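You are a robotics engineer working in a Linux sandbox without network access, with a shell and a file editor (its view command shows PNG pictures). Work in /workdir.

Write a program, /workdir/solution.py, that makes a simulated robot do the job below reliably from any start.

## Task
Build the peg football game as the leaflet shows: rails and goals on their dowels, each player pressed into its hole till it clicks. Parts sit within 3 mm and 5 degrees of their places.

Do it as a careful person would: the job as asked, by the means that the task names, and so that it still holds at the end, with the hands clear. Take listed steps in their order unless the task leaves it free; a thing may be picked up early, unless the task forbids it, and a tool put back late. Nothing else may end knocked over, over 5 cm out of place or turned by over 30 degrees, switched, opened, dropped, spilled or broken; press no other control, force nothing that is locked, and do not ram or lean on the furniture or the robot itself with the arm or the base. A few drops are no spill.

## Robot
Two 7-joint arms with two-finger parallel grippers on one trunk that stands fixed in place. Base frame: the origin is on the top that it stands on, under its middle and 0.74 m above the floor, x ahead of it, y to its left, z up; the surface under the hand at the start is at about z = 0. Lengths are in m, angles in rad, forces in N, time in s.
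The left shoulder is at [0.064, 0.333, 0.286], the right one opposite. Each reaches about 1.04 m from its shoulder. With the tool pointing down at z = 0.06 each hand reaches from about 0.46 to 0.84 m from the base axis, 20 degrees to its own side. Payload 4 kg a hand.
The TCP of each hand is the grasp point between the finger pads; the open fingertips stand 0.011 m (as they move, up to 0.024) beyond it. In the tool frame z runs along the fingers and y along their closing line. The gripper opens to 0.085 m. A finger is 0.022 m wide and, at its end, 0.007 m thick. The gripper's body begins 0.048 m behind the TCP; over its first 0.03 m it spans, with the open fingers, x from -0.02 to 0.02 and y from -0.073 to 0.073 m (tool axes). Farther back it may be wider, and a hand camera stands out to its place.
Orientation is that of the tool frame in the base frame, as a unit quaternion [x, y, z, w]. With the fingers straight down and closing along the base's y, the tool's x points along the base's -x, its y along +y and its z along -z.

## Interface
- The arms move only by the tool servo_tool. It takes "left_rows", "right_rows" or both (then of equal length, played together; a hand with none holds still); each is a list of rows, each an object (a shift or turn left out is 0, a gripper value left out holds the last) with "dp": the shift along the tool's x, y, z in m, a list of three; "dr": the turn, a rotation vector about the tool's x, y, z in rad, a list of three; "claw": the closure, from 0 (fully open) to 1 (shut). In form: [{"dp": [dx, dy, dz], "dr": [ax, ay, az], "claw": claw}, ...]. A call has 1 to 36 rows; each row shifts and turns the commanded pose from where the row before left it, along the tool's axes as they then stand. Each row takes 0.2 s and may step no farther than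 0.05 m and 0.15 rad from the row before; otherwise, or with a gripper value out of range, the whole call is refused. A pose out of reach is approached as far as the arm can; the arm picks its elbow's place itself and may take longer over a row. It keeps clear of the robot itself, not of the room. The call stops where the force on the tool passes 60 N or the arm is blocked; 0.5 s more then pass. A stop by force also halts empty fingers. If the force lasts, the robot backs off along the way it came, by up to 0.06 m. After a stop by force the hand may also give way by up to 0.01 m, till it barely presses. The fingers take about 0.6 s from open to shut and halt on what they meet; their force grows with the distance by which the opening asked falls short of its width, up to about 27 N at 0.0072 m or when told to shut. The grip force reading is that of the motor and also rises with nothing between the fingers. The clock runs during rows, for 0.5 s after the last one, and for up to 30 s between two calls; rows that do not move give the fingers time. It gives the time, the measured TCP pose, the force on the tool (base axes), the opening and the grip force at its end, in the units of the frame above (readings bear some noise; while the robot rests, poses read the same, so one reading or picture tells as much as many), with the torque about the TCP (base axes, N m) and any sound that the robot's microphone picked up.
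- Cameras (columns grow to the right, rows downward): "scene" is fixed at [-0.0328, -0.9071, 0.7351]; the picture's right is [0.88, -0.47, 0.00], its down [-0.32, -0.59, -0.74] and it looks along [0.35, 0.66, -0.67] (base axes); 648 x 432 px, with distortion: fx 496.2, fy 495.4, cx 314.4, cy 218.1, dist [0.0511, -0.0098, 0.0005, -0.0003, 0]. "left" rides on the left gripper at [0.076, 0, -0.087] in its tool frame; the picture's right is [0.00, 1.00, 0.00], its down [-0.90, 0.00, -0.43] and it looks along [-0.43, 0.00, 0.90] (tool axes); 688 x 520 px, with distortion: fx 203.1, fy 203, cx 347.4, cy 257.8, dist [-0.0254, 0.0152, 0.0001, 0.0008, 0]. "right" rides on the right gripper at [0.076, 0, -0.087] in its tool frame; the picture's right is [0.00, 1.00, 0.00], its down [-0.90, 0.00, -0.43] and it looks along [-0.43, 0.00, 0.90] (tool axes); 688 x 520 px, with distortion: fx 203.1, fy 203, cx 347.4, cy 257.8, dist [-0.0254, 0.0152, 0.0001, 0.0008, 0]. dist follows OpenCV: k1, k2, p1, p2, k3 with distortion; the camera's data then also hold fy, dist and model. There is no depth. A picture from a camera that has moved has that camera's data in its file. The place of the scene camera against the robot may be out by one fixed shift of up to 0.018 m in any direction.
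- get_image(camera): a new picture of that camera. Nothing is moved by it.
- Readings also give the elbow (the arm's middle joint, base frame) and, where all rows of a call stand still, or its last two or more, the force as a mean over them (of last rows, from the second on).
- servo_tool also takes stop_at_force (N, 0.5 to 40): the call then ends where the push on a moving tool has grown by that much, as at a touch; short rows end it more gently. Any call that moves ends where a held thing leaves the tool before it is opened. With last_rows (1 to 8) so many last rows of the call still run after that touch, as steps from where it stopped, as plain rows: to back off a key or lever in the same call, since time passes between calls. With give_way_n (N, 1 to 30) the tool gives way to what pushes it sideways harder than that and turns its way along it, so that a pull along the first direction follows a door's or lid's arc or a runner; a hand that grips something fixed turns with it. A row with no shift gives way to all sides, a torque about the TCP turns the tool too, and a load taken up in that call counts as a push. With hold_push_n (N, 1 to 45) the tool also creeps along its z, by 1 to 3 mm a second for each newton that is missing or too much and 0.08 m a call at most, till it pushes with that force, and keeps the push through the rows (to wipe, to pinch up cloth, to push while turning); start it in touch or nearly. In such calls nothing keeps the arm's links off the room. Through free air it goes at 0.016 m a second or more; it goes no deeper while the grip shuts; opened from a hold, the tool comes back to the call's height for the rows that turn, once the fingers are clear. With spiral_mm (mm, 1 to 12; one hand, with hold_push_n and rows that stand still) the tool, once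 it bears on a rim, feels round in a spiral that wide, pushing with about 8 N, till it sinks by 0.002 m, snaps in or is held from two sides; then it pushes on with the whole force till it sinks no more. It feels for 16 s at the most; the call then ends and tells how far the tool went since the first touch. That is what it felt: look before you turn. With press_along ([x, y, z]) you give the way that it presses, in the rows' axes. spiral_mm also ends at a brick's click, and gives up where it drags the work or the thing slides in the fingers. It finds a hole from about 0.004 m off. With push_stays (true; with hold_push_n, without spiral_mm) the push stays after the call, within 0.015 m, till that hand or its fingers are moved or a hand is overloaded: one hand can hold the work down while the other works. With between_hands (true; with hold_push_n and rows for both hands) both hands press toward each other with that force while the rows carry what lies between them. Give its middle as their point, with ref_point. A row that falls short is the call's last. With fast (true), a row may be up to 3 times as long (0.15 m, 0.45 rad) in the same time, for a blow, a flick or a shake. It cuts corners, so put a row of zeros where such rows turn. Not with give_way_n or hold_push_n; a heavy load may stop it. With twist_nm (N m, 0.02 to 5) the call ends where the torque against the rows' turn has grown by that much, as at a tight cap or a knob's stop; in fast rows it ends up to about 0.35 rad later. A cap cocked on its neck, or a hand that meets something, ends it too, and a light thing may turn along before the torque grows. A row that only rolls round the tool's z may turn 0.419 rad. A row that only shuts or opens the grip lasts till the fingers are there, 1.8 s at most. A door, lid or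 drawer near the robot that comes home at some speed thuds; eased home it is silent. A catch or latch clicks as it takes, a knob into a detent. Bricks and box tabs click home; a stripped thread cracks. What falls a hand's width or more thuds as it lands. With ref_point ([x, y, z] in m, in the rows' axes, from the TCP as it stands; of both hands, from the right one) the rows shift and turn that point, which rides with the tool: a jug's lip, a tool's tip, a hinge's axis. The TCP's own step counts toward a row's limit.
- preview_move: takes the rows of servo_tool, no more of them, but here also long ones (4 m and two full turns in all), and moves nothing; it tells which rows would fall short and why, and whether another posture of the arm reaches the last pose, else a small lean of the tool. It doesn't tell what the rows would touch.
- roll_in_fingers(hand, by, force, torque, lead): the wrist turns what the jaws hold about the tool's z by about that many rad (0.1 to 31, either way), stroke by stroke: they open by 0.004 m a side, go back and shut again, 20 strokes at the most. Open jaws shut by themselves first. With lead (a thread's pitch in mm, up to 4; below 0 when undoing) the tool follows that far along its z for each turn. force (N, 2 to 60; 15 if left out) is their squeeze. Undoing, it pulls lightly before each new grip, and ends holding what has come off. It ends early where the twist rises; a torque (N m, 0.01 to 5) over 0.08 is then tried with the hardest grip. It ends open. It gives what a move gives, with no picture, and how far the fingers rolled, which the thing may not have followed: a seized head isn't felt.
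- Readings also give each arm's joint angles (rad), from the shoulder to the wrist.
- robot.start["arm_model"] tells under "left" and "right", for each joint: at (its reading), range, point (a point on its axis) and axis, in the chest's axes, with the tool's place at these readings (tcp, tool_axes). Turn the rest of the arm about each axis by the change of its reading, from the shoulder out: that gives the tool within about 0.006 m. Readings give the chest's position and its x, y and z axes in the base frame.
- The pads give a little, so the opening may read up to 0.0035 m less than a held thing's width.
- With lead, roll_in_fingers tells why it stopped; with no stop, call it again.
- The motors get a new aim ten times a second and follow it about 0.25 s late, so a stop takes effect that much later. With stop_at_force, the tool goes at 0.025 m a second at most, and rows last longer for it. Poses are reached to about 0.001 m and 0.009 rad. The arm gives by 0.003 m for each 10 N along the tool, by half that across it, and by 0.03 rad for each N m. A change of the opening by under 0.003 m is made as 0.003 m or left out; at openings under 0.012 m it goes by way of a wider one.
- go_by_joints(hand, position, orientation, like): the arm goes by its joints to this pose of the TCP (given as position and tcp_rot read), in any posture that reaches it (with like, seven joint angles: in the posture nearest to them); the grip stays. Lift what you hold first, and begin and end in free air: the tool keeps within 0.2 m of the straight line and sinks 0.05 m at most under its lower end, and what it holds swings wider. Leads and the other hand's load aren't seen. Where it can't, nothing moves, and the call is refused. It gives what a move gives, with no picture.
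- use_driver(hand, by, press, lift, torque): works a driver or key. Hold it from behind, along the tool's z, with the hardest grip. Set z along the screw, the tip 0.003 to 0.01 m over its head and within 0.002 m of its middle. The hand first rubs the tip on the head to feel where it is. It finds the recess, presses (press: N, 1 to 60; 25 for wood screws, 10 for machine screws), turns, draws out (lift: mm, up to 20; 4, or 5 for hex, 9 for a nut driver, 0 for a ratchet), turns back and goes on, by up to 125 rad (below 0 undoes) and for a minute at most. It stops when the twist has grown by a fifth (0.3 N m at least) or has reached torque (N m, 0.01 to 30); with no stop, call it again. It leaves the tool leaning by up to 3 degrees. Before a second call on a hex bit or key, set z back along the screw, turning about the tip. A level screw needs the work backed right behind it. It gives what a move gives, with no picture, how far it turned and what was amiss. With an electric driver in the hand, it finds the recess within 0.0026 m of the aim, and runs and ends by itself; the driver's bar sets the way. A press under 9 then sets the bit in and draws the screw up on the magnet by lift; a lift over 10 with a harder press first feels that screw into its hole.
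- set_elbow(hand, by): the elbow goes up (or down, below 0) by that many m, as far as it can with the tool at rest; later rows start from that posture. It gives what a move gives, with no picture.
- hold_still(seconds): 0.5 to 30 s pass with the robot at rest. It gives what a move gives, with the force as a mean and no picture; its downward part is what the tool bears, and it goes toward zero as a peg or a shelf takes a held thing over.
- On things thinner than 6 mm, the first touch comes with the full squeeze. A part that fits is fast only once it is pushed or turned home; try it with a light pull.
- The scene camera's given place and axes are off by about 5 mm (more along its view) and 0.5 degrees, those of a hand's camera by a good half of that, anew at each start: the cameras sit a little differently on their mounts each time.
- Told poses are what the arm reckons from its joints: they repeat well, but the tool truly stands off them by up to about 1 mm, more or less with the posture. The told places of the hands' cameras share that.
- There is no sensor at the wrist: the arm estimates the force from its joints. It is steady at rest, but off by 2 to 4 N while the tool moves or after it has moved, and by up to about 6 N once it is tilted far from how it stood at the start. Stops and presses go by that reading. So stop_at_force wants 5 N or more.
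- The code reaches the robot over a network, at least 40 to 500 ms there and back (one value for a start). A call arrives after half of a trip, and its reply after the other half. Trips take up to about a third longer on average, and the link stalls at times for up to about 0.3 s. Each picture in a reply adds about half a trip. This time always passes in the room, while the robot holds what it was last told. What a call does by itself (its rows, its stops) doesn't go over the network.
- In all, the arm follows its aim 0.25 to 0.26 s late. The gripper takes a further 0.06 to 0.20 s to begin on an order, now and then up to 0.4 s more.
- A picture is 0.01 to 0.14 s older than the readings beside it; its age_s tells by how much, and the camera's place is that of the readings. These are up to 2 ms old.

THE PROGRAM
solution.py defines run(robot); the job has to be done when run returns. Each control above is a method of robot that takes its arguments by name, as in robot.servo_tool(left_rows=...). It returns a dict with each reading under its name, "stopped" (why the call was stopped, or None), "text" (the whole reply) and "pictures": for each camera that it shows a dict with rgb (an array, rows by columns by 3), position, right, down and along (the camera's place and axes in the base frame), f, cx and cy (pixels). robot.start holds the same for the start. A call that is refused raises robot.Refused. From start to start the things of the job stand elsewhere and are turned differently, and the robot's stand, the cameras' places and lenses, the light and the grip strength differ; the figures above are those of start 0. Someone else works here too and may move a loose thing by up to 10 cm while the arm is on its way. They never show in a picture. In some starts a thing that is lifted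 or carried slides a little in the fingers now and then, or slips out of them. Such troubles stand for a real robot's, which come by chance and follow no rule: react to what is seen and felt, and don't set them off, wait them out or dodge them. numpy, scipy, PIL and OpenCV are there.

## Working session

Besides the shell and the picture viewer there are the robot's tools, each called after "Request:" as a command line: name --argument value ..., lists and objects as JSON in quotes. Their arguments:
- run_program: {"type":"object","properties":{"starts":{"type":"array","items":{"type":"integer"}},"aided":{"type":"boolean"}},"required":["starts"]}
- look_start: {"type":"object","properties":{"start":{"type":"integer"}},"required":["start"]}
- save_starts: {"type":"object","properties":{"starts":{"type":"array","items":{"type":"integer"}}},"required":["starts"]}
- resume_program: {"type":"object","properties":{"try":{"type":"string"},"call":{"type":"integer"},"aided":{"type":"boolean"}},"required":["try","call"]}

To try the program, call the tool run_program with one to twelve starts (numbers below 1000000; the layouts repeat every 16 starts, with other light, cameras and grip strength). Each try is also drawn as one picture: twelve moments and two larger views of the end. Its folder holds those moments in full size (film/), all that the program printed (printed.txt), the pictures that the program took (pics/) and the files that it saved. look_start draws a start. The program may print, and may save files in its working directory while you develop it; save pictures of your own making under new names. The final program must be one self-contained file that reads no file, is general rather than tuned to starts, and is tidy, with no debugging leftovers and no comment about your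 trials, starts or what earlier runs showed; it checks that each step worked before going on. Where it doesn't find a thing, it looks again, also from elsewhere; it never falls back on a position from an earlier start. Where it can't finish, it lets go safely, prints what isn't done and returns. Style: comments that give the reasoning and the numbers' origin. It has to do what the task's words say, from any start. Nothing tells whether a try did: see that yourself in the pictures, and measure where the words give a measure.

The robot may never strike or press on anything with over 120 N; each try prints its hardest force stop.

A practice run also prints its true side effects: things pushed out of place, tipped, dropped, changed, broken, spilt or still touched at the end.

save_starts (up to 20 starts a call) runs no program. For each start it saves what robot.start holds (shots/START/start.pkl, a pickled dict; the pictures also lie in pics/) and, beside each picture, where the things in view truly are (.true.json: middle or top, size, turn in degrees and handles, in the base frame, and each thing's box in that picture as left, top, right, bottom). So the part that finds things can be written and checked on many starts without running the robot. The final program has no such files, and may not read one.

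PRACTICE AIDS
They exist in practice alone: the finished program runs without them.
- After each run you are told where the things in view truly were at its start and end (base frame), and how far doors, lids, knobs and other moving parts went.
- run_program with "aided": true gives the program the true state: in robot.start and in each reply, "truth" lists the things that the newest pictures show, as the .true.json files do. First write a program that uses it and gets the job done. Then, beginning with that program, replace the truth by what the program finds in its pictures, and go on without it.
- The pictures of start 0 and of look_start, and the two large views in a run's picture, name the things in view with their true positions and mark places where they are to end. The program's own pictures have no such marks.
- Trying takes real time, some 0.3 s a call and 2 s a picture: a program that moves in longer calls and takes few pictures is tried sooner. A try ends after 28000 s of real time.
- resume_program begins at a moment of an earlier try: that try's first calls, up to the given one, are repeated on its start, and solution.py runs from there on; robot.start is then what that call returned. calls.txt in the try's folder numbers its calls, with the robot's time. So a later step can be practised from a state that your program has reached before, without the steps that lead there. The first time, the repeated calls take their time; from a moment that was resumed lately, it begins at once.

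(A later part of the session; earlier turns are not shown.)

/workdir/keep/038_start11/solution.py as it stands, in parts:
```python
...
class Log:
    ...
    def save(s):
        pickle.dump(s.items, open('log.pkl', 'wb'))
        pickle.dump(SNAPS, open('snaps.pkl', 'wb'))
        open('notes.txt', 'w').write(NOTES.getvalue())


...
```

View /workdir/v/end039.png

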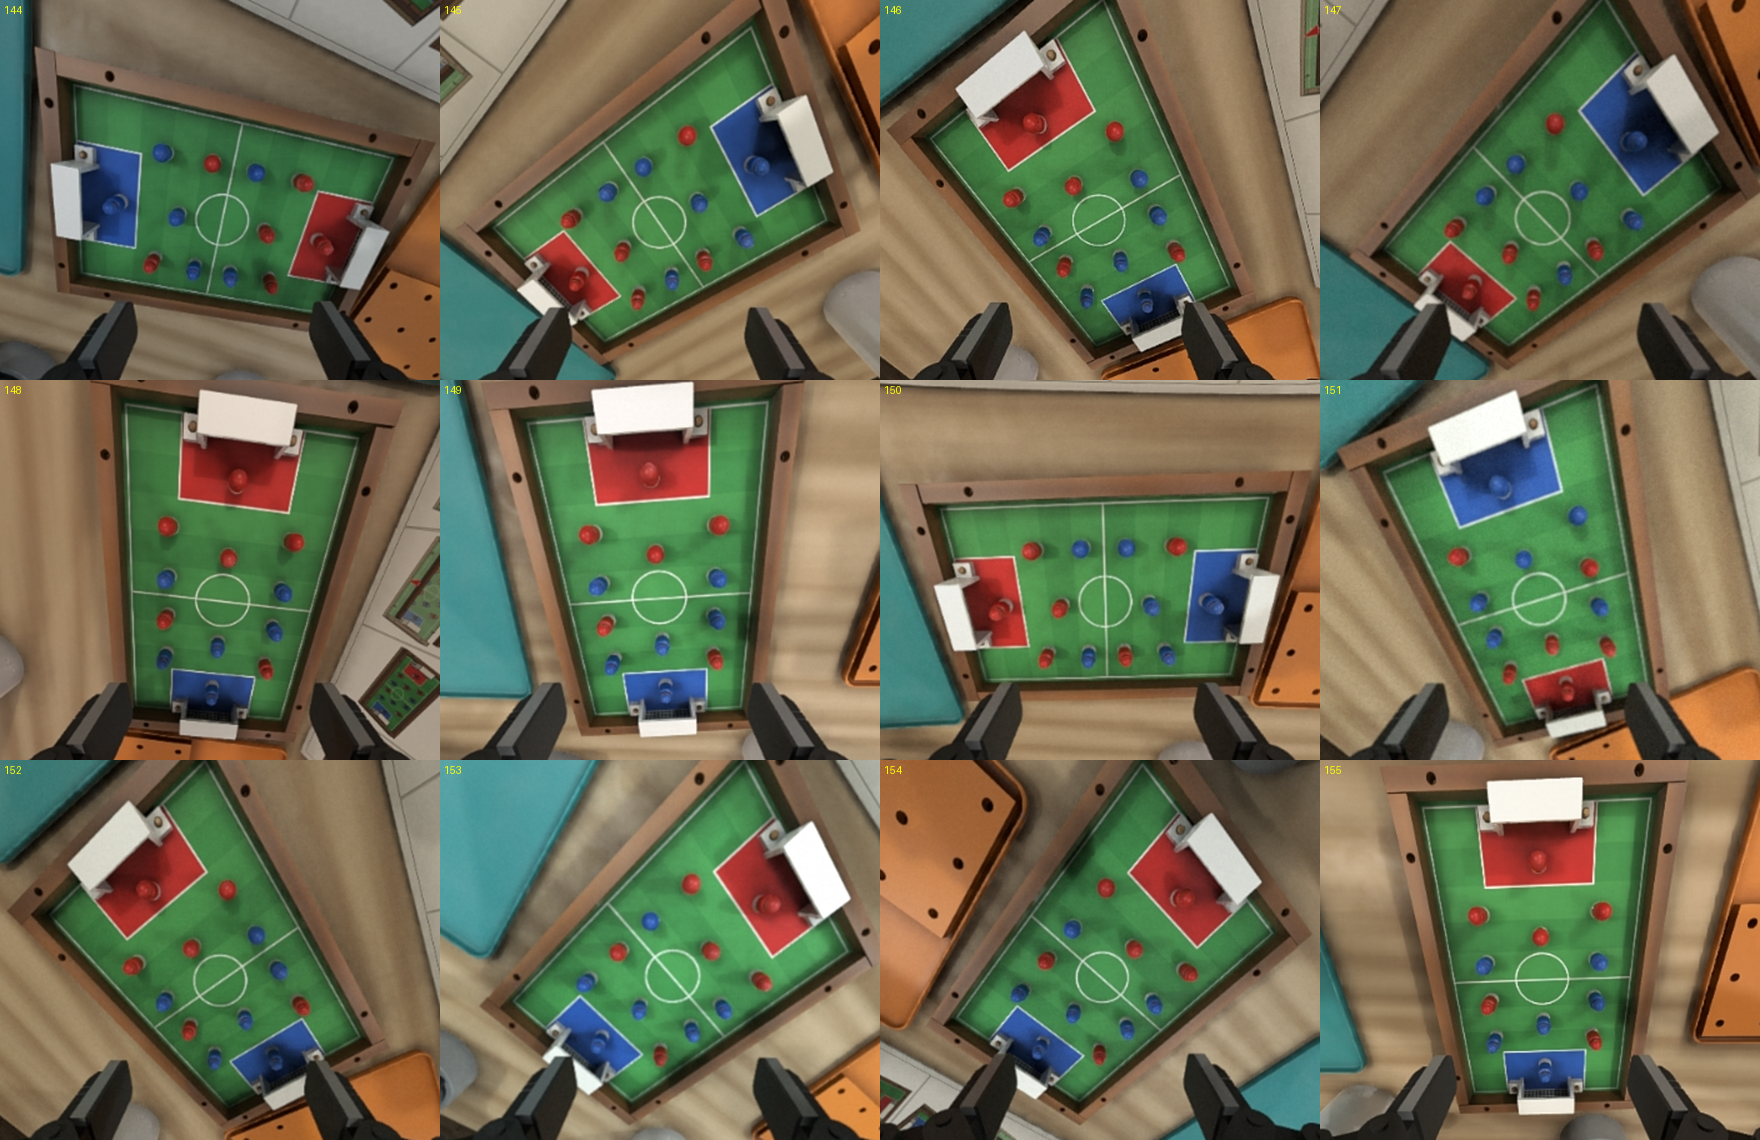

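Request:
run_program --starts '[156,157,158,159,160,161,162,163,164,165,166,167]'

```text
start 156: the program ran to its end; ended at 776 s after 594 calls; force stops 0; side effects: none; picture: runs/040_start156/film.png
truly, at the start (base frame, m): football board middle [0.333, -0.191, 0.016], turned -85.0 degrees; long side rail middle [0.33, 0.182, 0.014], turned 0.0 degrees; short end rail middle [0.33, 0.085, 0.014], turned 0.0 degrees; goal middle [0.377, -0.51, 0.024], turned 0.0 degrees; long side rail middle [0.33, 0.134, 0.014], turned 0.0 degrees; short end rail middle [0.33, 0.033, 0.014], turned 0.0 degrees; goal middle [0.437, -0.51, 0.024], turned 0.0 degrees; red player middle [0.315, -0.588, 0.026], turned -90.0 degrees; red player middle [0.26, -0.588, 0.026], turned -90.0 degrees; red player middle [0.205, -0.536, 0.026], turned -90.0 degrees; red player middle [0.315, -0.536, 0.026], turned -90.0 degrees; red player middle [0.205, -0.432, 0.026], turned -90.0 degrees; red player middle [0.205, -0.484, 0.026], turned -90.0 degrees; blue player middle [0.26, -0.432, 0.026], turned -90.0 degrees; blue player middle [0.26, -0.536, 0.026], turned -90.0 degrees; blue player middle [0.315, -0.484, 0.026], turned -90.0 degrees
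truly, at the end (base frame, m): football board middle [0.333, -0.191, 0.016], turned -85.0 degrees; long side rail middle [0.435, -0.182, 0.031], turned 94.0 degrees; short end rail middle [0.345, -0.348, 0.031], turned 5.0 degrees; goal middle [0.322, -0.054, 0.041], turned 95.0 degrees; long side rail middle [0.23, -0.2, 0.031], turned 95.0 degrees; short end rail middle [0.32, -0.033, 0.031], turned 5.0 degrees; goal middle [0.344, -0.328, 0.041], turned -85.0 degrees; red player middle [0.324, -0.086, 0.032], turned 5.0 degrees; red player middle [0.329, -0.146, 0.033], turned -11.0 degrees; red player middle [0.273, -0.131, 0.033], turned 19.0 degrees; red player middle [0.382, -0.122, 0.033], turned -10.0 degrees; red player middle [0.393, -0.251, 0.033], turned 5.0 degrees; red player middle [0.279, -0.215, 0.033], turned -10.0 degrees; blue player middle [0.386, -0.167, 0.032], turned -10.0 degrees; blue player middle [0.283, -0.26, 0.033], turned -40.0 degrees; blue player middle [0.336, -0.236, 0.033], turned -40.0 degrees
the side rail at (0, -103) mm on the board: the side rail is not where it was
The game is built.

start 157: the program ran to its end; ended at 806 s after 646 calls; force stops 0; side effects: none; picture: runs/040_start157/film.png
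truly, at the start (base frame, m): football board middle [0.288, -0.194, 0.016], turned -92.0 degrees; long side rail middle [0.33, 0.182, 0.014], turned 0.0 degrees; short end rail middle [0.33, 0.085, 0.014], turned 0.0 degrees; goal middle [0.377, -0.502, 0.024], turned 1.0 degrees; long side rail middle [0.33, 0.134, 0.014], turned 0.0 degrees; short end rail middle [0.33, 0.033, 0.014], turned 0.0 degrees; goal middle [0.437, -0.5, 0.024], turned 1.0 degrees; red player middle [0.317, -0.581, 0.026], turned -89.0 degrees; red player middle [0.262, -0.583, 0.026], turned -89.0 degrees; red player middle [0.206, -0.532, 0.026], turned -89.0 degrees; red player middle [0.316, -0.529, 0.026], turned -89.0 degrees; red player middle [0.203, -0.428, 0.026], turned -89.0 degrees; red player middle [0.204, -0.48, 0.026], turned -89.0 degrees; blue player middle [0.258, -0.427, 0.026], turned -89.0 degrees; blue player middle [0.261, -0.531, 0.026], turned -89.0 degrees; blue player middle [0.314, -0.477, 0.026], turned -89.0 degrees
truly, at the end (base frame, m): football board middle [0.287, -0.194, 0.016], turned -92.0 degrees; long side rail middle [0.39, -0.196, 0.031], turned 89.0 degrees; short end rail middle [0.282, -0.352, 0.031], turned -1.0 degrees; goal middle [0.291, -0.056, 0.041], turned 88.0 degrees; long side rail middle [0.184, -0.191, 0.031], turned 89.0 degrees; short end rail middle [0.292, -0.036, 0.031], turned -1.0 degrees; goal middle [0.283, -0.332, 0.041], turned -92.0 degrees; red player middle [0.29, -0.089, 0.033], turned -1.0 degrees; red player middle [0.344, -0.13, 0.034], turned -15.0 degrees; red player middle [0.234, -0.127, 0.033], turned 14.0 degrees; red player middle [0.288, -0.149, 0.033], turned 5.0 degrees; red player middle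 [0.34, -0.26, 0.033], turned -46.0 degrees; red player middle [0.232, -0.212, 0.033], turned -16.0 degrees; blue player middle [0.233, -0.172, 0.033], turned -15.0 degrees; blue player middle [0.286, -0.239, 0.033], turned -16.0 degrees; blue player middle [0.284, -0.299, 0.033], turned -45.0 degrees
the blue player at (20, 55) mm on the board: the right hand was stopped: stopped in row 9 (right hand): the held thing left the tool; the commanded pose is now the measured one
the blue player at (20, 55) mm on the board: the right hand was stopped: stopped in row 11 (right hand): the held thing left the tool; the commanded pose is now the measured one
The game is built.

start 158: the program ran to its end; ended at 804 s after 544 calls; force stops 0; side effects: none; picture: runs/040_start158/film.png
truly, at the start (base frame, m): football board middle [0.313, -0.191, 0.016], turned -89.0 degrees; long side rail middle [0.326, 0.179, 0.014], turned 0.0 degrees; short end rail middle [0.326, 0.082, 0.014], turned 0.0 degrees; goal middle [0.377, -0.51, 0.024], turned 0.0 degrees; long side rail middle [0.326, 0.131, 0.014], turned 0.0 degrees; short end rail middle [0.325, 0.03, 0.014], turned 0.0 degrees; goal middle [0.437, -0.51, 0.024], turned 0.0 degrees; red player middle [0.315, -0.588, 0.026], turned -90.0 degrees; red player middle [0.26, -0.588, 0.026], turned -90.0 degrees; red player middle [0.205, -0.536, 0.026], turned -90.0 degrees; red player middle [0.315, -0.536, 0.026], turned -90.0 degrees; red player middle [0.205, -0.432, 0.026], turned -90.0 degrees; red player middle [0.205, -0.484, 0.026], turned -90.0 degrees; blue player middle [0.26, -0.432, 0.026], turned -90.0 degrees; blue player middle [0.26, -0.536, 0.026], turned -90.0 degrees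; blue player middle [0.315, -0.484, 0.026], turned -90.0 degrees
truly, at the end (base frame, m): football board middle [0.313, -0.191, 0.016], turned -89.0 degrees; long side rail middle [0.415, -0.189, 0.031], turned 91.0 degrees; short end rail middle [0.315, -0.349, 0.031], turned 1.0 degrees; goal middle [0.31, -0.053, 0.041], turned 91.0 degrees; long side rail middle [0.21, -0.192, 0.031], turned 91.0 degrees; short end rail middle [0.309, -0.033, 0.031], turned 1.0 degrees; goal middle [0.315, -0.329, 0.041], turned -89.0 degrees; red player middle [0.311, -0.086, 0.033], turned 1.0 degrees; red player middle [0.312, -0.146, 0.033], turned -14.0 degrees; red player middle [0.256, -0.127, 0.033], turned 16.0 degrees; red player middle [0.366, -0.125, 0.033], turned -14.0 degrees; red player middle [0.369, -0.255, 0.033], turned -43.0 degrees; red player middle [0.258, -0.212, 0.033], turned -14.0 degrees; blue player middle [0.257, -0.171, 0.034], turned -13.0 degrees; blue player middle [0.259, -0.257, 0.033], turned -44.0 degrees; blue player middle [0.313, -0.236, 0.033], turned -43.0 degrees
The game is built.

start 159: the program ran to its end; ended at 712 s after 547 calls; force stops 0; side effects: none; picture: runs/040_start159/film.png
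truly, at the start (base frame, m): football board middle [0.288, -0.208, 0.016], turned -83.0 degrees; long side rail middle [0.318, 0.18, 0.014], turned 0.0 degrees; short end rail middle [0.318, 0.084, 0.014], turned 0.0 degrees; goal middle [0.377, -0.51, 0.024], turned 0.0 degrees; long side rail middle [0.318, 0.132, 0.014], turned 0.0 degrees; short end rail middle [0.318, 0.031, 0.014], turned 0.0 degrees; goal middle [0.437, -0.51, 0.024], turned 0.0 degrees; red player middle [0.315, -0.588, 0.026], turned -90.0 degrees; red player middle [0.26, -0.588, 0.026], turned -90.0 degrees; red player middle [0.205, -0.536, 0.026], turned -90.0 degrees; red player middle [0.315, -0.536, 0.026], turned -90.0 degrees; red player middle [0.205, -0.432, 0.026], turned -90.0 degrees; red player middle [0.205, -0.484, 0.026], turned -90.0 degrees; blue player middle [0.26, -0.432, 0.026], turned -90.0 degrees; blue player middle [0.26, -0.536, 0.026], turned -90.0 degrees; blue player middle [0.315, -0.484, 0.026], turned -90.0 degrees
truly, at the end (base frame, m): football board middle [0.288, -0.208, 0.016], turned -83.0 degrees; long side rail middle [0.39, -0.195, 0.031], turned 97.0 degrees; short end rail middle [0.307, -0.365, 0.031], turned 7.0 degrees; goal middle [0.272, -0.071, 0.041], turned 97.0 degrees; long side rail middle [0.186, -0.22, 0.031], turned 97.0 degrees; short end rail middle [0.268, -0.051, 0.031], turned 7.0 degrees; goal middle [0.305, -0.345, 0.041], turned -83.0 degrees; red player middle [0.275, -0.104, 0.033], turned 8.0 degrees; red player middle [0.283, -0.163, 0.034], turned -9.0 degrees; red player middle [0.226, -0.15, 0.033], turned 21.0 degrees; red player middle [0.335, -0.137, 0.033], turned -8.0 degrees; red player middle [0.351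, -0.266, 0.033], turned -53.0 degrees; red player middle [0.236, -0.235, 0.034], turned -23.0 degrees; blue player middle [0.231, -0.195, 0.033], turned -8.0 degrees; blue player middle [0.301, -0.312, 0.033], turned -38.0 degrees; blue player middle [0.294, -0.253, 0.034], turned -38.0 degrees
The game is built.

start 160: the program ran to its end; ended at 824 s after 564 calls; force stops 0; side effects: none; picture: runs/040_start160/film.png
truly, at the start (base frame, m): football board middle [0.323, -0.206, 0.016], turned 98.0 degrees; long side rail middle [0.33, 0.182, 0.014], turned 0.0 degrees; short end rail middle [0.33, 0.085, 0.014], turned 0.0 degrees; goal middle [0.377, -0.51, 0.024], turned 0.0 degrees; long side rail middle [0.33, 0.134, 0.014], turned 0.0 degrees; short end rail middle [0.33, 0.033, 0.014], turned 0.0 degrees; goal middle [0.437, -0.51, 0.024], turned 0.0 degrees; red player middle [0.315, -0.588, 0.026], turned -90.0 degrees; red player middle [0.26, -0.588, 0.026], turned -90.0 degrees; red player middle [0.205, -0.536, 0.026], turned -90.0 degrees; red player middle [0.315, -0.536, 0.026], turned -90.0 degrees; red player middle [0.205, -0.432, 0.026], turned -90.0 degrees; red player middle [0.205, -0.484, 0.026], turned -90.0 degrees; blue player middle [0.26, -0.432, 0.026], turned -90.0 degrees; blue player middle [0.26, -0.536, 0.026], turned -90.0 degrees; blue player middle [0.315, -0.484, 0.026], turned -90.0 degrees
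truly, at the end (base frame, m): football board middle [0.323, -0.206, 0.016], turned 98.0 degrees; long side rail middle [0.221, -0.222, 0.031], turned 98.0 degrees; short end rail middle [0.3, -0.05, 0.031], turned 9.0 degrees; goal middle [0.343, -0.342, 0.041], turned -82.0 degrees; long side rail middle [0.425, -0.191, 0.031], turned 99.0 degrees; short end rail middle [0.346, -0.363, 0.031], turned 9.0 degrees; goal middle [0.302, -0.07, 0.041], turned 99.0 degrees; red player middle [0.338, -0.31, 0.033], turned -36.0 degrees; red player middle [0.387, -0.262, 0.032], turned -38.0 degrees; red player middle [0.278, -0.279, 0.033], turned -22.0 degrees; red player middle [0.329, -0.251, 0.033], turned -22.0 degrees; red player middle [0.259, -0.15, 0.034], turned -21.0 degrees; red player middle [0.374, -0.178, 0.033], turned -22.0 degrees; blue player middle [0.266, -0.194, 0.033], turned -6.0 degrees; blue player middle [0.316, -0.162, 0.034], turned -7.0 degrees; blue player middle [0.307, -0.102, 0.033], turned -21.0 degrees
The game is built.

start 161: the program ran to its end; ended at 700 s after 605 calls; force stops 0; side effects: none; picture: runs/040_start161/film.png
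truly, at the start (base frame, m): football board middle [0.316, -0.202, 0.016], turned -97.0 degrees; long side rail middle [0.33, 0.182, 0.014], turned 0.0 degrees; short end rail middle [0.33, 0.085, 0.014], turned 0.0 degrees; goal middle [0.377, -0.51, 0.024], turned 0.0 degrees; long side rail middle [0.33, 0.134, 0.014], turned 0.0 degrees; short end rail middle [0.33, 0.033, 0.014], turned 0.0 degrees; goal middle [0.437, -0.51, 0.024], turned 0.0 degrees; red player middle [0.315, -0.588, 0.026], turned -90.0 degrees; red player middle [0.26, -0.588, 0.026], turned -90.0 degrees; red player middle [0.205, -0.536, 0.026], turned -90.0 degrees; red player middle [0.315, -0.536, 0.026], turned -90.0 degrees; red player middle [0.205, -0.432, 0.026], turned -90.0 degrees; red player middle [0.205, -0.484, 0.026], turned -90.0 degrees; blue player middle [0.26, -0.432, 0.026], turned -90.0 degrees; blue player middle [0.26, -0.536, 0.026], turned -90.0 degrees; blue player middle [0.315, -0.484, 0.026], turned -90.0 degrees
truly, at the end (base frame, m): football board middle [0.316, -0.202, 0.016], turned -97.0 degrees; long side rail middle [0.418, -0.215, 0.031], turned 83.0 degrees; short end rail middle [0.298, -0.359, 0.031], turned -7.0 degrees; goal middle [0.333, -0.065, 0.041], turned 83.0 degrees; long side rail middle [0.213, -0.189, 0.031], turned 83.0 degrees; short end rail middle [0.335, -0.046, 0.031], turned -7.0 degrees; goal middle [0.299, -0.339, 0.041], turned -97.0 degrees; red player middle [0.329, -0.098, 0.033], turned -7.0 degrees; red player middle [0.321, -0.158, 0.032], turned -7.0 degrees; red player middle [0.269, -0.131, 0.033], turned 6.0 degrees; red player middle [0.378, -0.144, 0.033], turned -21.0 degrees; red player middle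 [0.363, -0.273, 0.033], turned -51.0 degrees; red player middle [0.259, -0.216, 0.032], turned -22.0 degrees; blue player middle [0.264, -0.176, 0.033], turned -22.0 degrees; blue player middle [0.254, -0.26, 0.033], turned -52.0 degrees; blue player middle [0.311, -0.247, 0.034], turned -37.0 degrees
The game is built.

start 162: the program ran to its end; ended at 788 s after 660 calls; force stops 0; side effects: none; picture: runs/040_start162/film.png
truly, at the start (base frame, m): football board middle [0.304, -0.194, 0.016], turned -89.0 degrees; long side rail middle [0.312, 0.176, 0.014], turned -2.0 degrees; short end rail middle [0.309, 0.08, 0.014], turned -2.0 degrees; goal middle [0.375, -0.513, 0.024], turned -1.0 degrees; long side rail middle [0.31, 0.128, 0.014], turned -2.0 degrees; short end rail middle [0.307, 0.027, 0.014], turned -2.0 degrees; goal middle [0.435, -0.513, 0.024], turned -1.0 degrees; red player middle [0.311, -0.59, 0.026], turned -91.0 degrees; red player middle [0.256, -0.589, 0.026], turned -91.0 degrees; red player middle [0.202, -0.537, 0.026], turned -91.0 degrees; red player middle [0.312, -0.538, 0.026], turned -91.0 degrees; red player middle [0.203, -0.433, 0.026], turned -91.0 degrees; red player middle [0.203, -0.485, 0.026], turned -91.0 degrees; blue player middle [0.258, -0.433, 0.026], turned -91.0 degrees; blue player middle [0.257, -0.537, 0.026], turned -91.0 degrees; blue player middle [0.313, -0.486, 0.026], turned -91.0 degrees
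truly, at the end (base frame, m): football board middle [0.304, -0.194, 0.016], turned -89.0 degrees; long side rail middle [0.407, -0.194, 0.031], turned 91.0 degrees; short end rail middle [0.305, -0.353, 0.031], turned 1.0 degrees; goal middle [0.302, -0.057, 0.041], turned 91.0 degrees; long side rail middle [0.2, -0.195, 0.031], turned 91.0 degrees; short end rail middle [0.301, -0.036, 0.031], turned 0.0 degrees; goal middle [0.305, -0.332, 0.041], turned -89.0 degrees; red player middle [0.303, -0.089, 0.033], turned -19.0 degrees; red player middle [0.36, -0.259, 0.034], turned -18.0 degrees; red player middle [0.249, -0.215, 0.032], turned -3.0 degrees; red player middle [0.358, -0.129, 0.033], turned -28.0 degrees; red player middle [0.248, -0.13, 0.033], turned 3.0 degrees; red player middle [0.303, -0.149, 0.033], turned -2.0 degrees; blue player middle [0.249, -0.175, 0.034], turned -12.0 degrees; blue player middle [0.25, -0.26, 0.033], turned -45.0 degrees; blue player middle [0.304, -0.239, 0.033], turned -45.0 degrees
the red player at (-45, 0) mm on the board: the blue player next to it is not where it was
the red player at (-45, 0) mm on the board: the red player next to it is not where it was
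The game is built.

start 163: the program ran to its end; ended at 684 s after 576 calls; force stops 0; side effects: none; picture: runs/040_start163/film.png
truly, at the start (base frame, m): football board middle [0.283, -0.214, 0.016], turned -87.0 degrees; long side rail middle [0.31, 0.174, 0.014], turned 3.0 degrees; short end rail middle [0.295, 0.058, 0.014], turned 2.0 degrees; goal middle [0.377, -0.51, 0.024], turned 0.0 degrees; long side rail middle [0.312, 0.126, 0.014], turned 3.0 degrees; short end rail middle [0.317, 0.025, 0.014], turned 3.0 degrees; goal middle [0.437, -0.51, 0.024], turned 0.0 degrees; red player middle [0.315, -0.588, 0.026], turned -90.0 degrees; red player middle [0.26, -0.588, 0.026], turned -90.0 degrees; red player middle [0.205, -0.536, 0.026], turned -90.0 degrees; red player middle [0.315, -0.536, 0.026], turned -90.0 degrees; red player middle [0.205, -0.432, 0.026], turned -90.0 degrees; red player middle [0.205, -0.484, 0.026], turned -90.0 degrees; blue player middle [0.26, -0.432, 0.026], turned -90.0 degrees; blue player middle [0.26, -0.536, 0.026], turned -90.0 degrees; blue player middle [0.315, -0.484, 0.026], turned -90.0 degrees
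truly, at the end (base frame, m): football board middle [0.284, -0.214, 0.016], turned -87.0 degrees; long side rail middle [0.386, -0.209, 0.031], turned 93.0 degrees; short end rail middle [0.275, -0.056, 0.031], turned -177.0 degrees; goal middle [0.276, -0.076, 0.041], turned 94.0 degrees; long side rail middle [0.181, -0.219, 0.031], turned 93.0 degrees; short end rail middle [0.292, -0.372, 0.031], turned 3.0 degrees; goal middle [0.291, -0.351, 0.041], turned -87.0 degrees; red player middle [0.278, -0.109, 0.034], turned 3.0 degrees; red player middle [0.281, -0.169, 0.033], turned -13.0 degrees; red player middle [0.225, -0.152, 0.033], turned 18.0 degrees; red player middle [0.335, -0.146, 0.032], turned -11.0 degrees; red player middle [0.342, -0.276, 0.033], turned -41.0 degrees; red player middle [0.23, -0.237, 0.033], turned -11.0 degrees; blue player middle [0.228, -0.197, 0.033], turned -12.0 degrees; blue player middle [0.232, -0.282, 0.034], turned -41.0 degrees; blue player middle [0.286, -0.259, 0.033], turned -39.0 degrees
The game is built.

start 164: the program ran to its end; ended at 691 s after 619 calls; force stops 0; side effects: none; picture: runs/040_start164/film.png
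truly, at the start (base frame, m): football board middle [0.339, -0.199, 0.016], turned -87.0 degrees; long side rail middle [0.33, 0.182, 0.014], turned 0.0 degrees; short end rail middle [0.33, 0.085, 0.014], turned 0.0 degrees; goal middle [0.377, -0.51, 0.024], turned 0.0 degrees; long side rail middle [0.33, 0.134, 0.014], turned 0.0 degrees; short end rail middle [0.33, 0.033, 0.014], turned 0.0 degrees; goal middle [0.437, -0.51, 0.024], turned 0.0 degrees; red player middle [0.315, -0.588, 0.026], turned -90.0 degrees; red player middle [0.26, -0.588, 0.026], turned -90.0 degrees; red player middle [0.205, -0.536, 0.026], turned -90.0 degrees; red player middle [0.315, -0.536, 0.026], turned -90.0 degrees; red player middle [0.205, -0.432, 0.026], turned -90.0 degrees; red player middle [0.205, -0.484, 0.026], turned -90.0 degrees; blue player middle [0.26, -0.432, 0.026], turned -90.0 degrees; blue player middle [0.26, -0.536, 0.026], turned -90.0 degrees; blue player middle [0.315, -0.484, 0.026], turned -90.0 degrees
truly, at the end (base frame, m): football board middle [0.339, -0.199, 0.016], turned -87.0 degrees; long side rail middle [0.441, -0.193, 0.031], turned 93.0 degrees; short end rail middle [0.347, -0.356, 0.031], turned 3.0 degrees; goal middle [0.331, -0.061, 0.041], turned 93.0 degrees; long side rail middle [0.236, -0.204, 0.031], turned 93.0 degrees; short end rail middle [0.33, -0.041, 0.031], turned 3.0 degrees; goal middle [0.347, -0.336, 0.041], turned -87.0 degrees; red player middle [0.333, -0.094, 0.033], turned 3.0 degrees; red player middle [0.336, -0.154, 0.032], turned -12.0 degrees; red player middle [0.28, -0.137, 0.034], turned 16.0 degrees; red player middle [0.39, -0.131, 0.033], turned -12.0 degrees; red player middle [0.397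, -0.26, 0.033], turned 3.0 degrees; red player middle [0.285, -0.222, 0.033], turned -12.0 degrees; blue player middle [0.283, -0.181, 0.033], turned -9.0 degrees; blue player middle [0.287, -0.267, 0.032], turned -42.0 degrees; blue player middle [0.341, -0.244, 0.034], turned -39.0 degrees
The game is built.

start 165: the program ran to its end; ended at 662 s after 552 calls; force stops 0; side effects: none; picture: runs/040_start165/film.png
truly, at the start (base frame, m): football board middle [0.295, -0.162, 0.016], turned -176.0 degrees; long side rail middle [0.325, 0.179, 0.014], turned -2.0 degrees; short end rail middle [0.322, 0.083, 0.014], turned -2.0 degrees; goal middle [0.377, -0.497, 0.024], turned -1.0 degrees; long side rail middle [0.323, 0.131, 0.014], turned -2.0 degrees; short end rail middle [0.32, 0.03, 0.014], turned -2.0 degrees; goal middle [0.437, -0.497, 0.024], turned -1.0 degrees; red player middle [0.314, -0.574, 0.026], turned -91.0 degrees; red player middle [0.259, -0.574, 0.026], turned -91.0 degrees; red player middle [0.205, -0.521, 0.026], turned -91.0 degrees; red player middle [0.315, -0.522, 0.026], turned -91.0 degrees; red player middle [0.206, -0.417, 0.026], turned -91.0 degrees; red player middle [0.205, -0.469, 0.026], turned -91.0 degrees; blue player middle [0.261, -0.418, 0.026], turned -91.0 degrees; blue player middle [0.26, -0.522, 0.026], turned -91.0 degrees; blue player middle [0.315, -0.47, 0.026], turned -91.0 degrees
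truly, at the end (base frame, m): football board middle [0.295, -0.163, 0.016], turned -176.0 degrees; long side rail middle [0.302, -0.266, 0.031], turned 4.0 degrees; short end rail middle [0.137, -0.174, 0.031], turned 94.0 degrees; goal middle [0.433, -0.153, 0.041], turned 4.0 degrees; long side rail middle [0.288, -0.06, 0.031], turned 4.0 degrees; short end rail middle [0.453, -0.152, 0.031], turned -86.0 degrees; goal middle [0.157, -0.172, 0.041], turned -176.0 degrees; red player middle [0.4, -0.156, 0.033], turned -12.0 degrees; red player middle [0.364, -0.213, 0.033], turned -27.0 degrees; red player middle [0.356, -0.104, 0.033], turned 3.0 degrees; red player middle [0.34, -0.16, 0.033], turned -26.0 degrees; red player middle [0.234, -0.222, 0.033], turned -26.0 degrees; red player middle [0.271, -0.109, 0.032], turned 3.0 degrees; blue player middle [0.311, -0.107, 0.033], turned -11.0 degrees; blue player middle [0.25, -0.166, 0.033], turned -12.0 degrees; blue player middle [0.227, -0.112, 0.033], turned -11.0 degrees
The game is built.

start 166: the program ran to its end; ended at 723 s after 595 calls; force stops 0; side effects: none; picture: runs/040_start166/film.png
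truly, at the start (base frame, m): football board middle [0.325, -0.203, 0.016], turned -89.0 degrees; long side rail middle [0.297, 0.184, 0.014], turned 4.0 degrees; short end rail middle [0.304, 0.088, 0.014], turned 4.0 degrees; goal middle [0.376, -0.505, 0.024], turned -2.0 degrees; long side rail middle [0.301, 0.136, 0.014], turned 4.0 degrees; short end rail middle [0.308, 0.036, 0.014], turned 4.0 degrees; goal middle [0.436, -0.507, 0.024], turned -2.0 degrees; red player middle [0.311, -0.58, 0.026], turned -92.0 degrees; red player middle [0.256, -0.578, 0.026], turned -92.0 degrees; red player middle [0.203, -0.524, 0.026], turned -92.0 degrees; red player middle [0.313, -0.528, 0.026], turned -92.0 degrees; red player middle [0.206, -0.42, 0.026], turned -92.0 degrees; red player middle [0.205, -0.472, 0.026], turned -92.0 degrees; blue player middle [0.261, -0.422, 0.026], turned -92.0 degrees; blue player middle [0.258, -0.526, 0.026], turned -92.0 degrees; blue player middle [0.314, -0.476, 0.026], turned -92.0 degrees
truly, at the end (base frame, m): football board middle [0.326, -0.203, 0.016], turned -89.0 degrees; long side rail middle [0.429, -0.201, 0.031], turned 91.0 degrees; short end rail middle [0.329, -0.361, 0.031], turned 1.0 degrees; goal middle [0.322, -0.065, 0.041], turned 91.0 degrees; long side rail middle [0.223, -0.205, 0.031], turned 92.0 degrees; short end rail middle [0.322, -0.045, 0.031], turned 1.0 degrees; goal middle [0.33, -0.341, 0.041], turned -89.0 degrees; red player middle [0.323, -0.098, 0.033], turned -1.0 degrees; red player middle [0.379, -0.137, 0.033], turned -16.0 degrees; red player middle [0.269, -0.14, 0.034], turned 14.0 degrees; red player middle [0.325, -0.158, 0.034], turned -16.0 degrees; red player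 middle [0.382, -0.267, 0.032], turned 15.0 degrees; red player middle [0.271, -0.225, 0.032], turned -16.0 degrees; blue player middle [0.27, -0.184, 0.034], turned -16.0 degrees; blue player middle [0.327, -0.248, 0.033], turned -31.0 degrees; blue player middle [0.328, -0.308, 0.034], turned -59.0 degrees
the end rail at (158, 0) mm on the board: the end rail is not where it was
The game is built.

start 167: the program ran to its end; ended at 861 s after 657 calls; force stops 0; side effects: none; picture: runs/040_start167/film.png
truly, at the start (base frame, m): football board middle [0.287, -0.199, 0.016], turned 77.0 degrees; long side rail middle [0.33, 0.182, 0.014], turned 0.0 degrees; short end rail middle [0.33, 0.085, 0.014], turned 0.0 degrees; goal middle [0.377, -0.51, 0.024], turned 0.0 degrees; long side rail middle [0.33, 0.134, 0.014], turned 0.0 degrees; short end rail middle [0.33, 0.033, 0.014], turned 0.0 degrees; goal middle [0.437, -0.51, 0.024], turned 0.0 degrees; red player middle [0.315, -0.588, 0.026], turned -90.0 degrees; red player middle [0.26, -0.588, 0.026], turned -90.0 degrees; red player middle [0.205, -0.536, 0.026], turned -90.0 degrees; red player middle [0.315, -0.536, 0.026], turned -90.0 degrees; red player middle [0.205, -0.432, 0.026], turned -90.0 degrees; red player middle [0.205, -0.484, 0.026], turned -90.0 degrees; blue player middle [0.26, -0.432, 0.026], turned -90.0 degrees; blue player middle [0.26, -0.536, 0.026], turned -90.0 degrees; blue player middle [0.315, -0.484, 0.026], turned -90.0 degrees
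truly, at the end (base frame, m): football board middle [0.286, -0.198, 0.016], turned 74.0 degrees; long side rail middle [0.385, -0.225, 0.031], turned 74.0 degrees; short end rail middle [0.329, -0.046, 0.031], turned -16.0 degrees; goal middle [0.323, -0.065, 0.041], turned 74.0 degrees; long side rail middle [0.187, -0.17, 0.031], turned 74.0 degrees; short end rail middle [0.243, -0.35, 0.031], turned -15.0 degrees; goal middle [0.248, -0.33, 0.041], turned -106.0 degrees; red player middle [0.257, -0.299, 0.033], turned -27.0 degrees; red player middle [0.344, -0.194, 0.033], turned -16.0 degrees; red player middle [0.273, -0.241, 0.033], turned -17.0 degrees; red player middle [0.321, -0.275, 0.033], turned -31.0 degrees; red player middle [0.25, -0.12, 0.033], turned -15.0 degrees; red player middle [0.215, -0.245, 0.034], turned -16.0 degrees; blue player middle [0.333, -0.232, 0.034], turned -30.0 degrees; blue player middle [0.298, -0.154, 0.033], turned -16.0 degrees; blue player middle [0.314, -0.097, 0.033], turned -15.0 degrees
the goal at (-137.5, 0) mm on the board: the goal faces the other way
the side rail at (0, -103) mm on the board: the side rail does not go in
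The game is built.
```

```bash
cd /workdir && md5sum solution.py final_039.py.txt && wc -l solution.py && ls runs | grep '^040' && ls runs/040_start156* | head -20 && ls runs/040_start156*/film | tail -5 && ls runs/040_start156*/pics | tail -4 && cat endchk.py
```

```text
82ebee68255a83ae34fb2e31ccaffe06  solution.py
82ebee68255a83ae34fb2e31ccaffe06  final_039.py.txt
2281 solution.py
040_start156
040_start157
040_start158
040_start159
040_start160
040_start161
040_start162
040_start163
040_start164
040_start165
040_start166
040_start167
calls.txt
film
film.png
pics
printed.txt
solution.py
07_329s.png
08_456s.png
09_624s.png
10_695s.png
11_776s.png
641_right.json
641_right.png
645_right.json
645_right.png
"""paste: start | board x y yaw | then parts: kind x y z yaw ..."""
import sys,re,numpy as np
H=[(-105,0),(-65,55),(-45,0),(-65,-55),(20,-55),(65,55),(105,0),(65,-55),(45,0),(20,55),(-20,55),(-20,-55)]
for line in sys.stdin:
    if not line.strip(): continue
    f=line.split('|'); b=list(map(float,f[1].split())); c,s=np.cos(np.radians(b[2])),np.sin(np.radians(b[2])); out=[]
    for p in f[2:]:
        k,*v=p.split(); v=list(map(float,v)); d=np.array(v[:2])-b[:2]; u=np.array([c*d[0]+s*d[1],-s*d[0]+c*d[1]])
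        want={'S':(0,103),'E':(158,0),'G':(137.5,0)}[k]; e=np.abs(u)-want
        y=v[2]-b[2]; y=(y-(90 if k=='E' else 0)+90)%180-90 if k!='G' else (y-(180 if u[0]<0 else 0)+180)%360-180
        out.append(f"{k} {np.hypot(*e):.1f}/{y:.0f}"+('!!' if np.hypot(*e)>3 or abs(y)>2 else ''))
    print(f[0],*out,sep='  ')
```

```bash
cd /workdir && for d in runs/040_start*; do if [ -d "$d" ]; then echo "== $d"; cat $d/printed.txt | tail -15; fi; done
```

```text
== runs/040_start156
the side rail at (0, -103) mm on the board: the side rail is not where it was
The game is built.
== runs/040_start157
the blue player at (20, 55) mm on the board: the right hand was stopped: stopped in row 9 (right hand): the held thing left the tool; the commanded pose is now the measured one
the blue player at (20, 55) mm on the board: the right hand was stopped: stopped in row 11 (right hand): the held thing left the tool; the commanded pose is now the measured one
The game is built.
== runs/040_start158
The game is built.
== runs/040_start159
The game is built.
== runs/040_start160
The game is built.
== runs/040_start161
The game is built.
== runs/040_start162
the red player at (-45, 0) mm on the board: the blue player next to it is not where it was
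the red player at (-45, 0) mm on the board: the red player next to it is not where it was
The game is built.
== runs/040_start163
The game is built.
== runs/040_start164
The game is built.
== runs/040_start165
The game is built.
== runs/040_start166
the end rail at (158, 0) mm on the board: the end rail is not where it was
The game is built.
== runs/040_start167
the goal at (-137.5, 0) mm on the board: the goal faces the other way
the side rail at (0, -103) mm on the board: the side rail does not go in
The game is built.
```

```bash
cd /workdir && python3 - <<'E'
import glob
from PIL import Image, ImageDraw
ds=sorted(glob.glob('runs/040_start*'))
W,H=352*3//2,304*3//2
for part,(a,b) in enumerate([(0,6),(6,12)]):
    M=Image.new('RGB',(W*3,H*2))
    for i,d in enumerate(ds[a:b]):
        f=sorted(glob.glob(d+'/pics/*.png'),key=lambda p:int(p.split('/')[-1].split('_')[0]))[-1]
        im=Image.open(f).convert('RGB').crop((170,50,522,354)).resize((W,H),Image.LANCZOS)
        ImageDraw.Draw(im).text((4,4),d[-3:]+' '+f.split('/')[-1],fill=(255,255,0))
        M.paste(im,((i%3)*W,(i//3)*H))
    M.save(f'/workdir/m040_{part}.png')
E
md5sum runs/040_start*/solution.py runs/039_start*/solution.py | cut -c1-32 | sort | uniq -c
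```

```text
     24 82ebee68255a83ae34fb2e31ccaffe06
```

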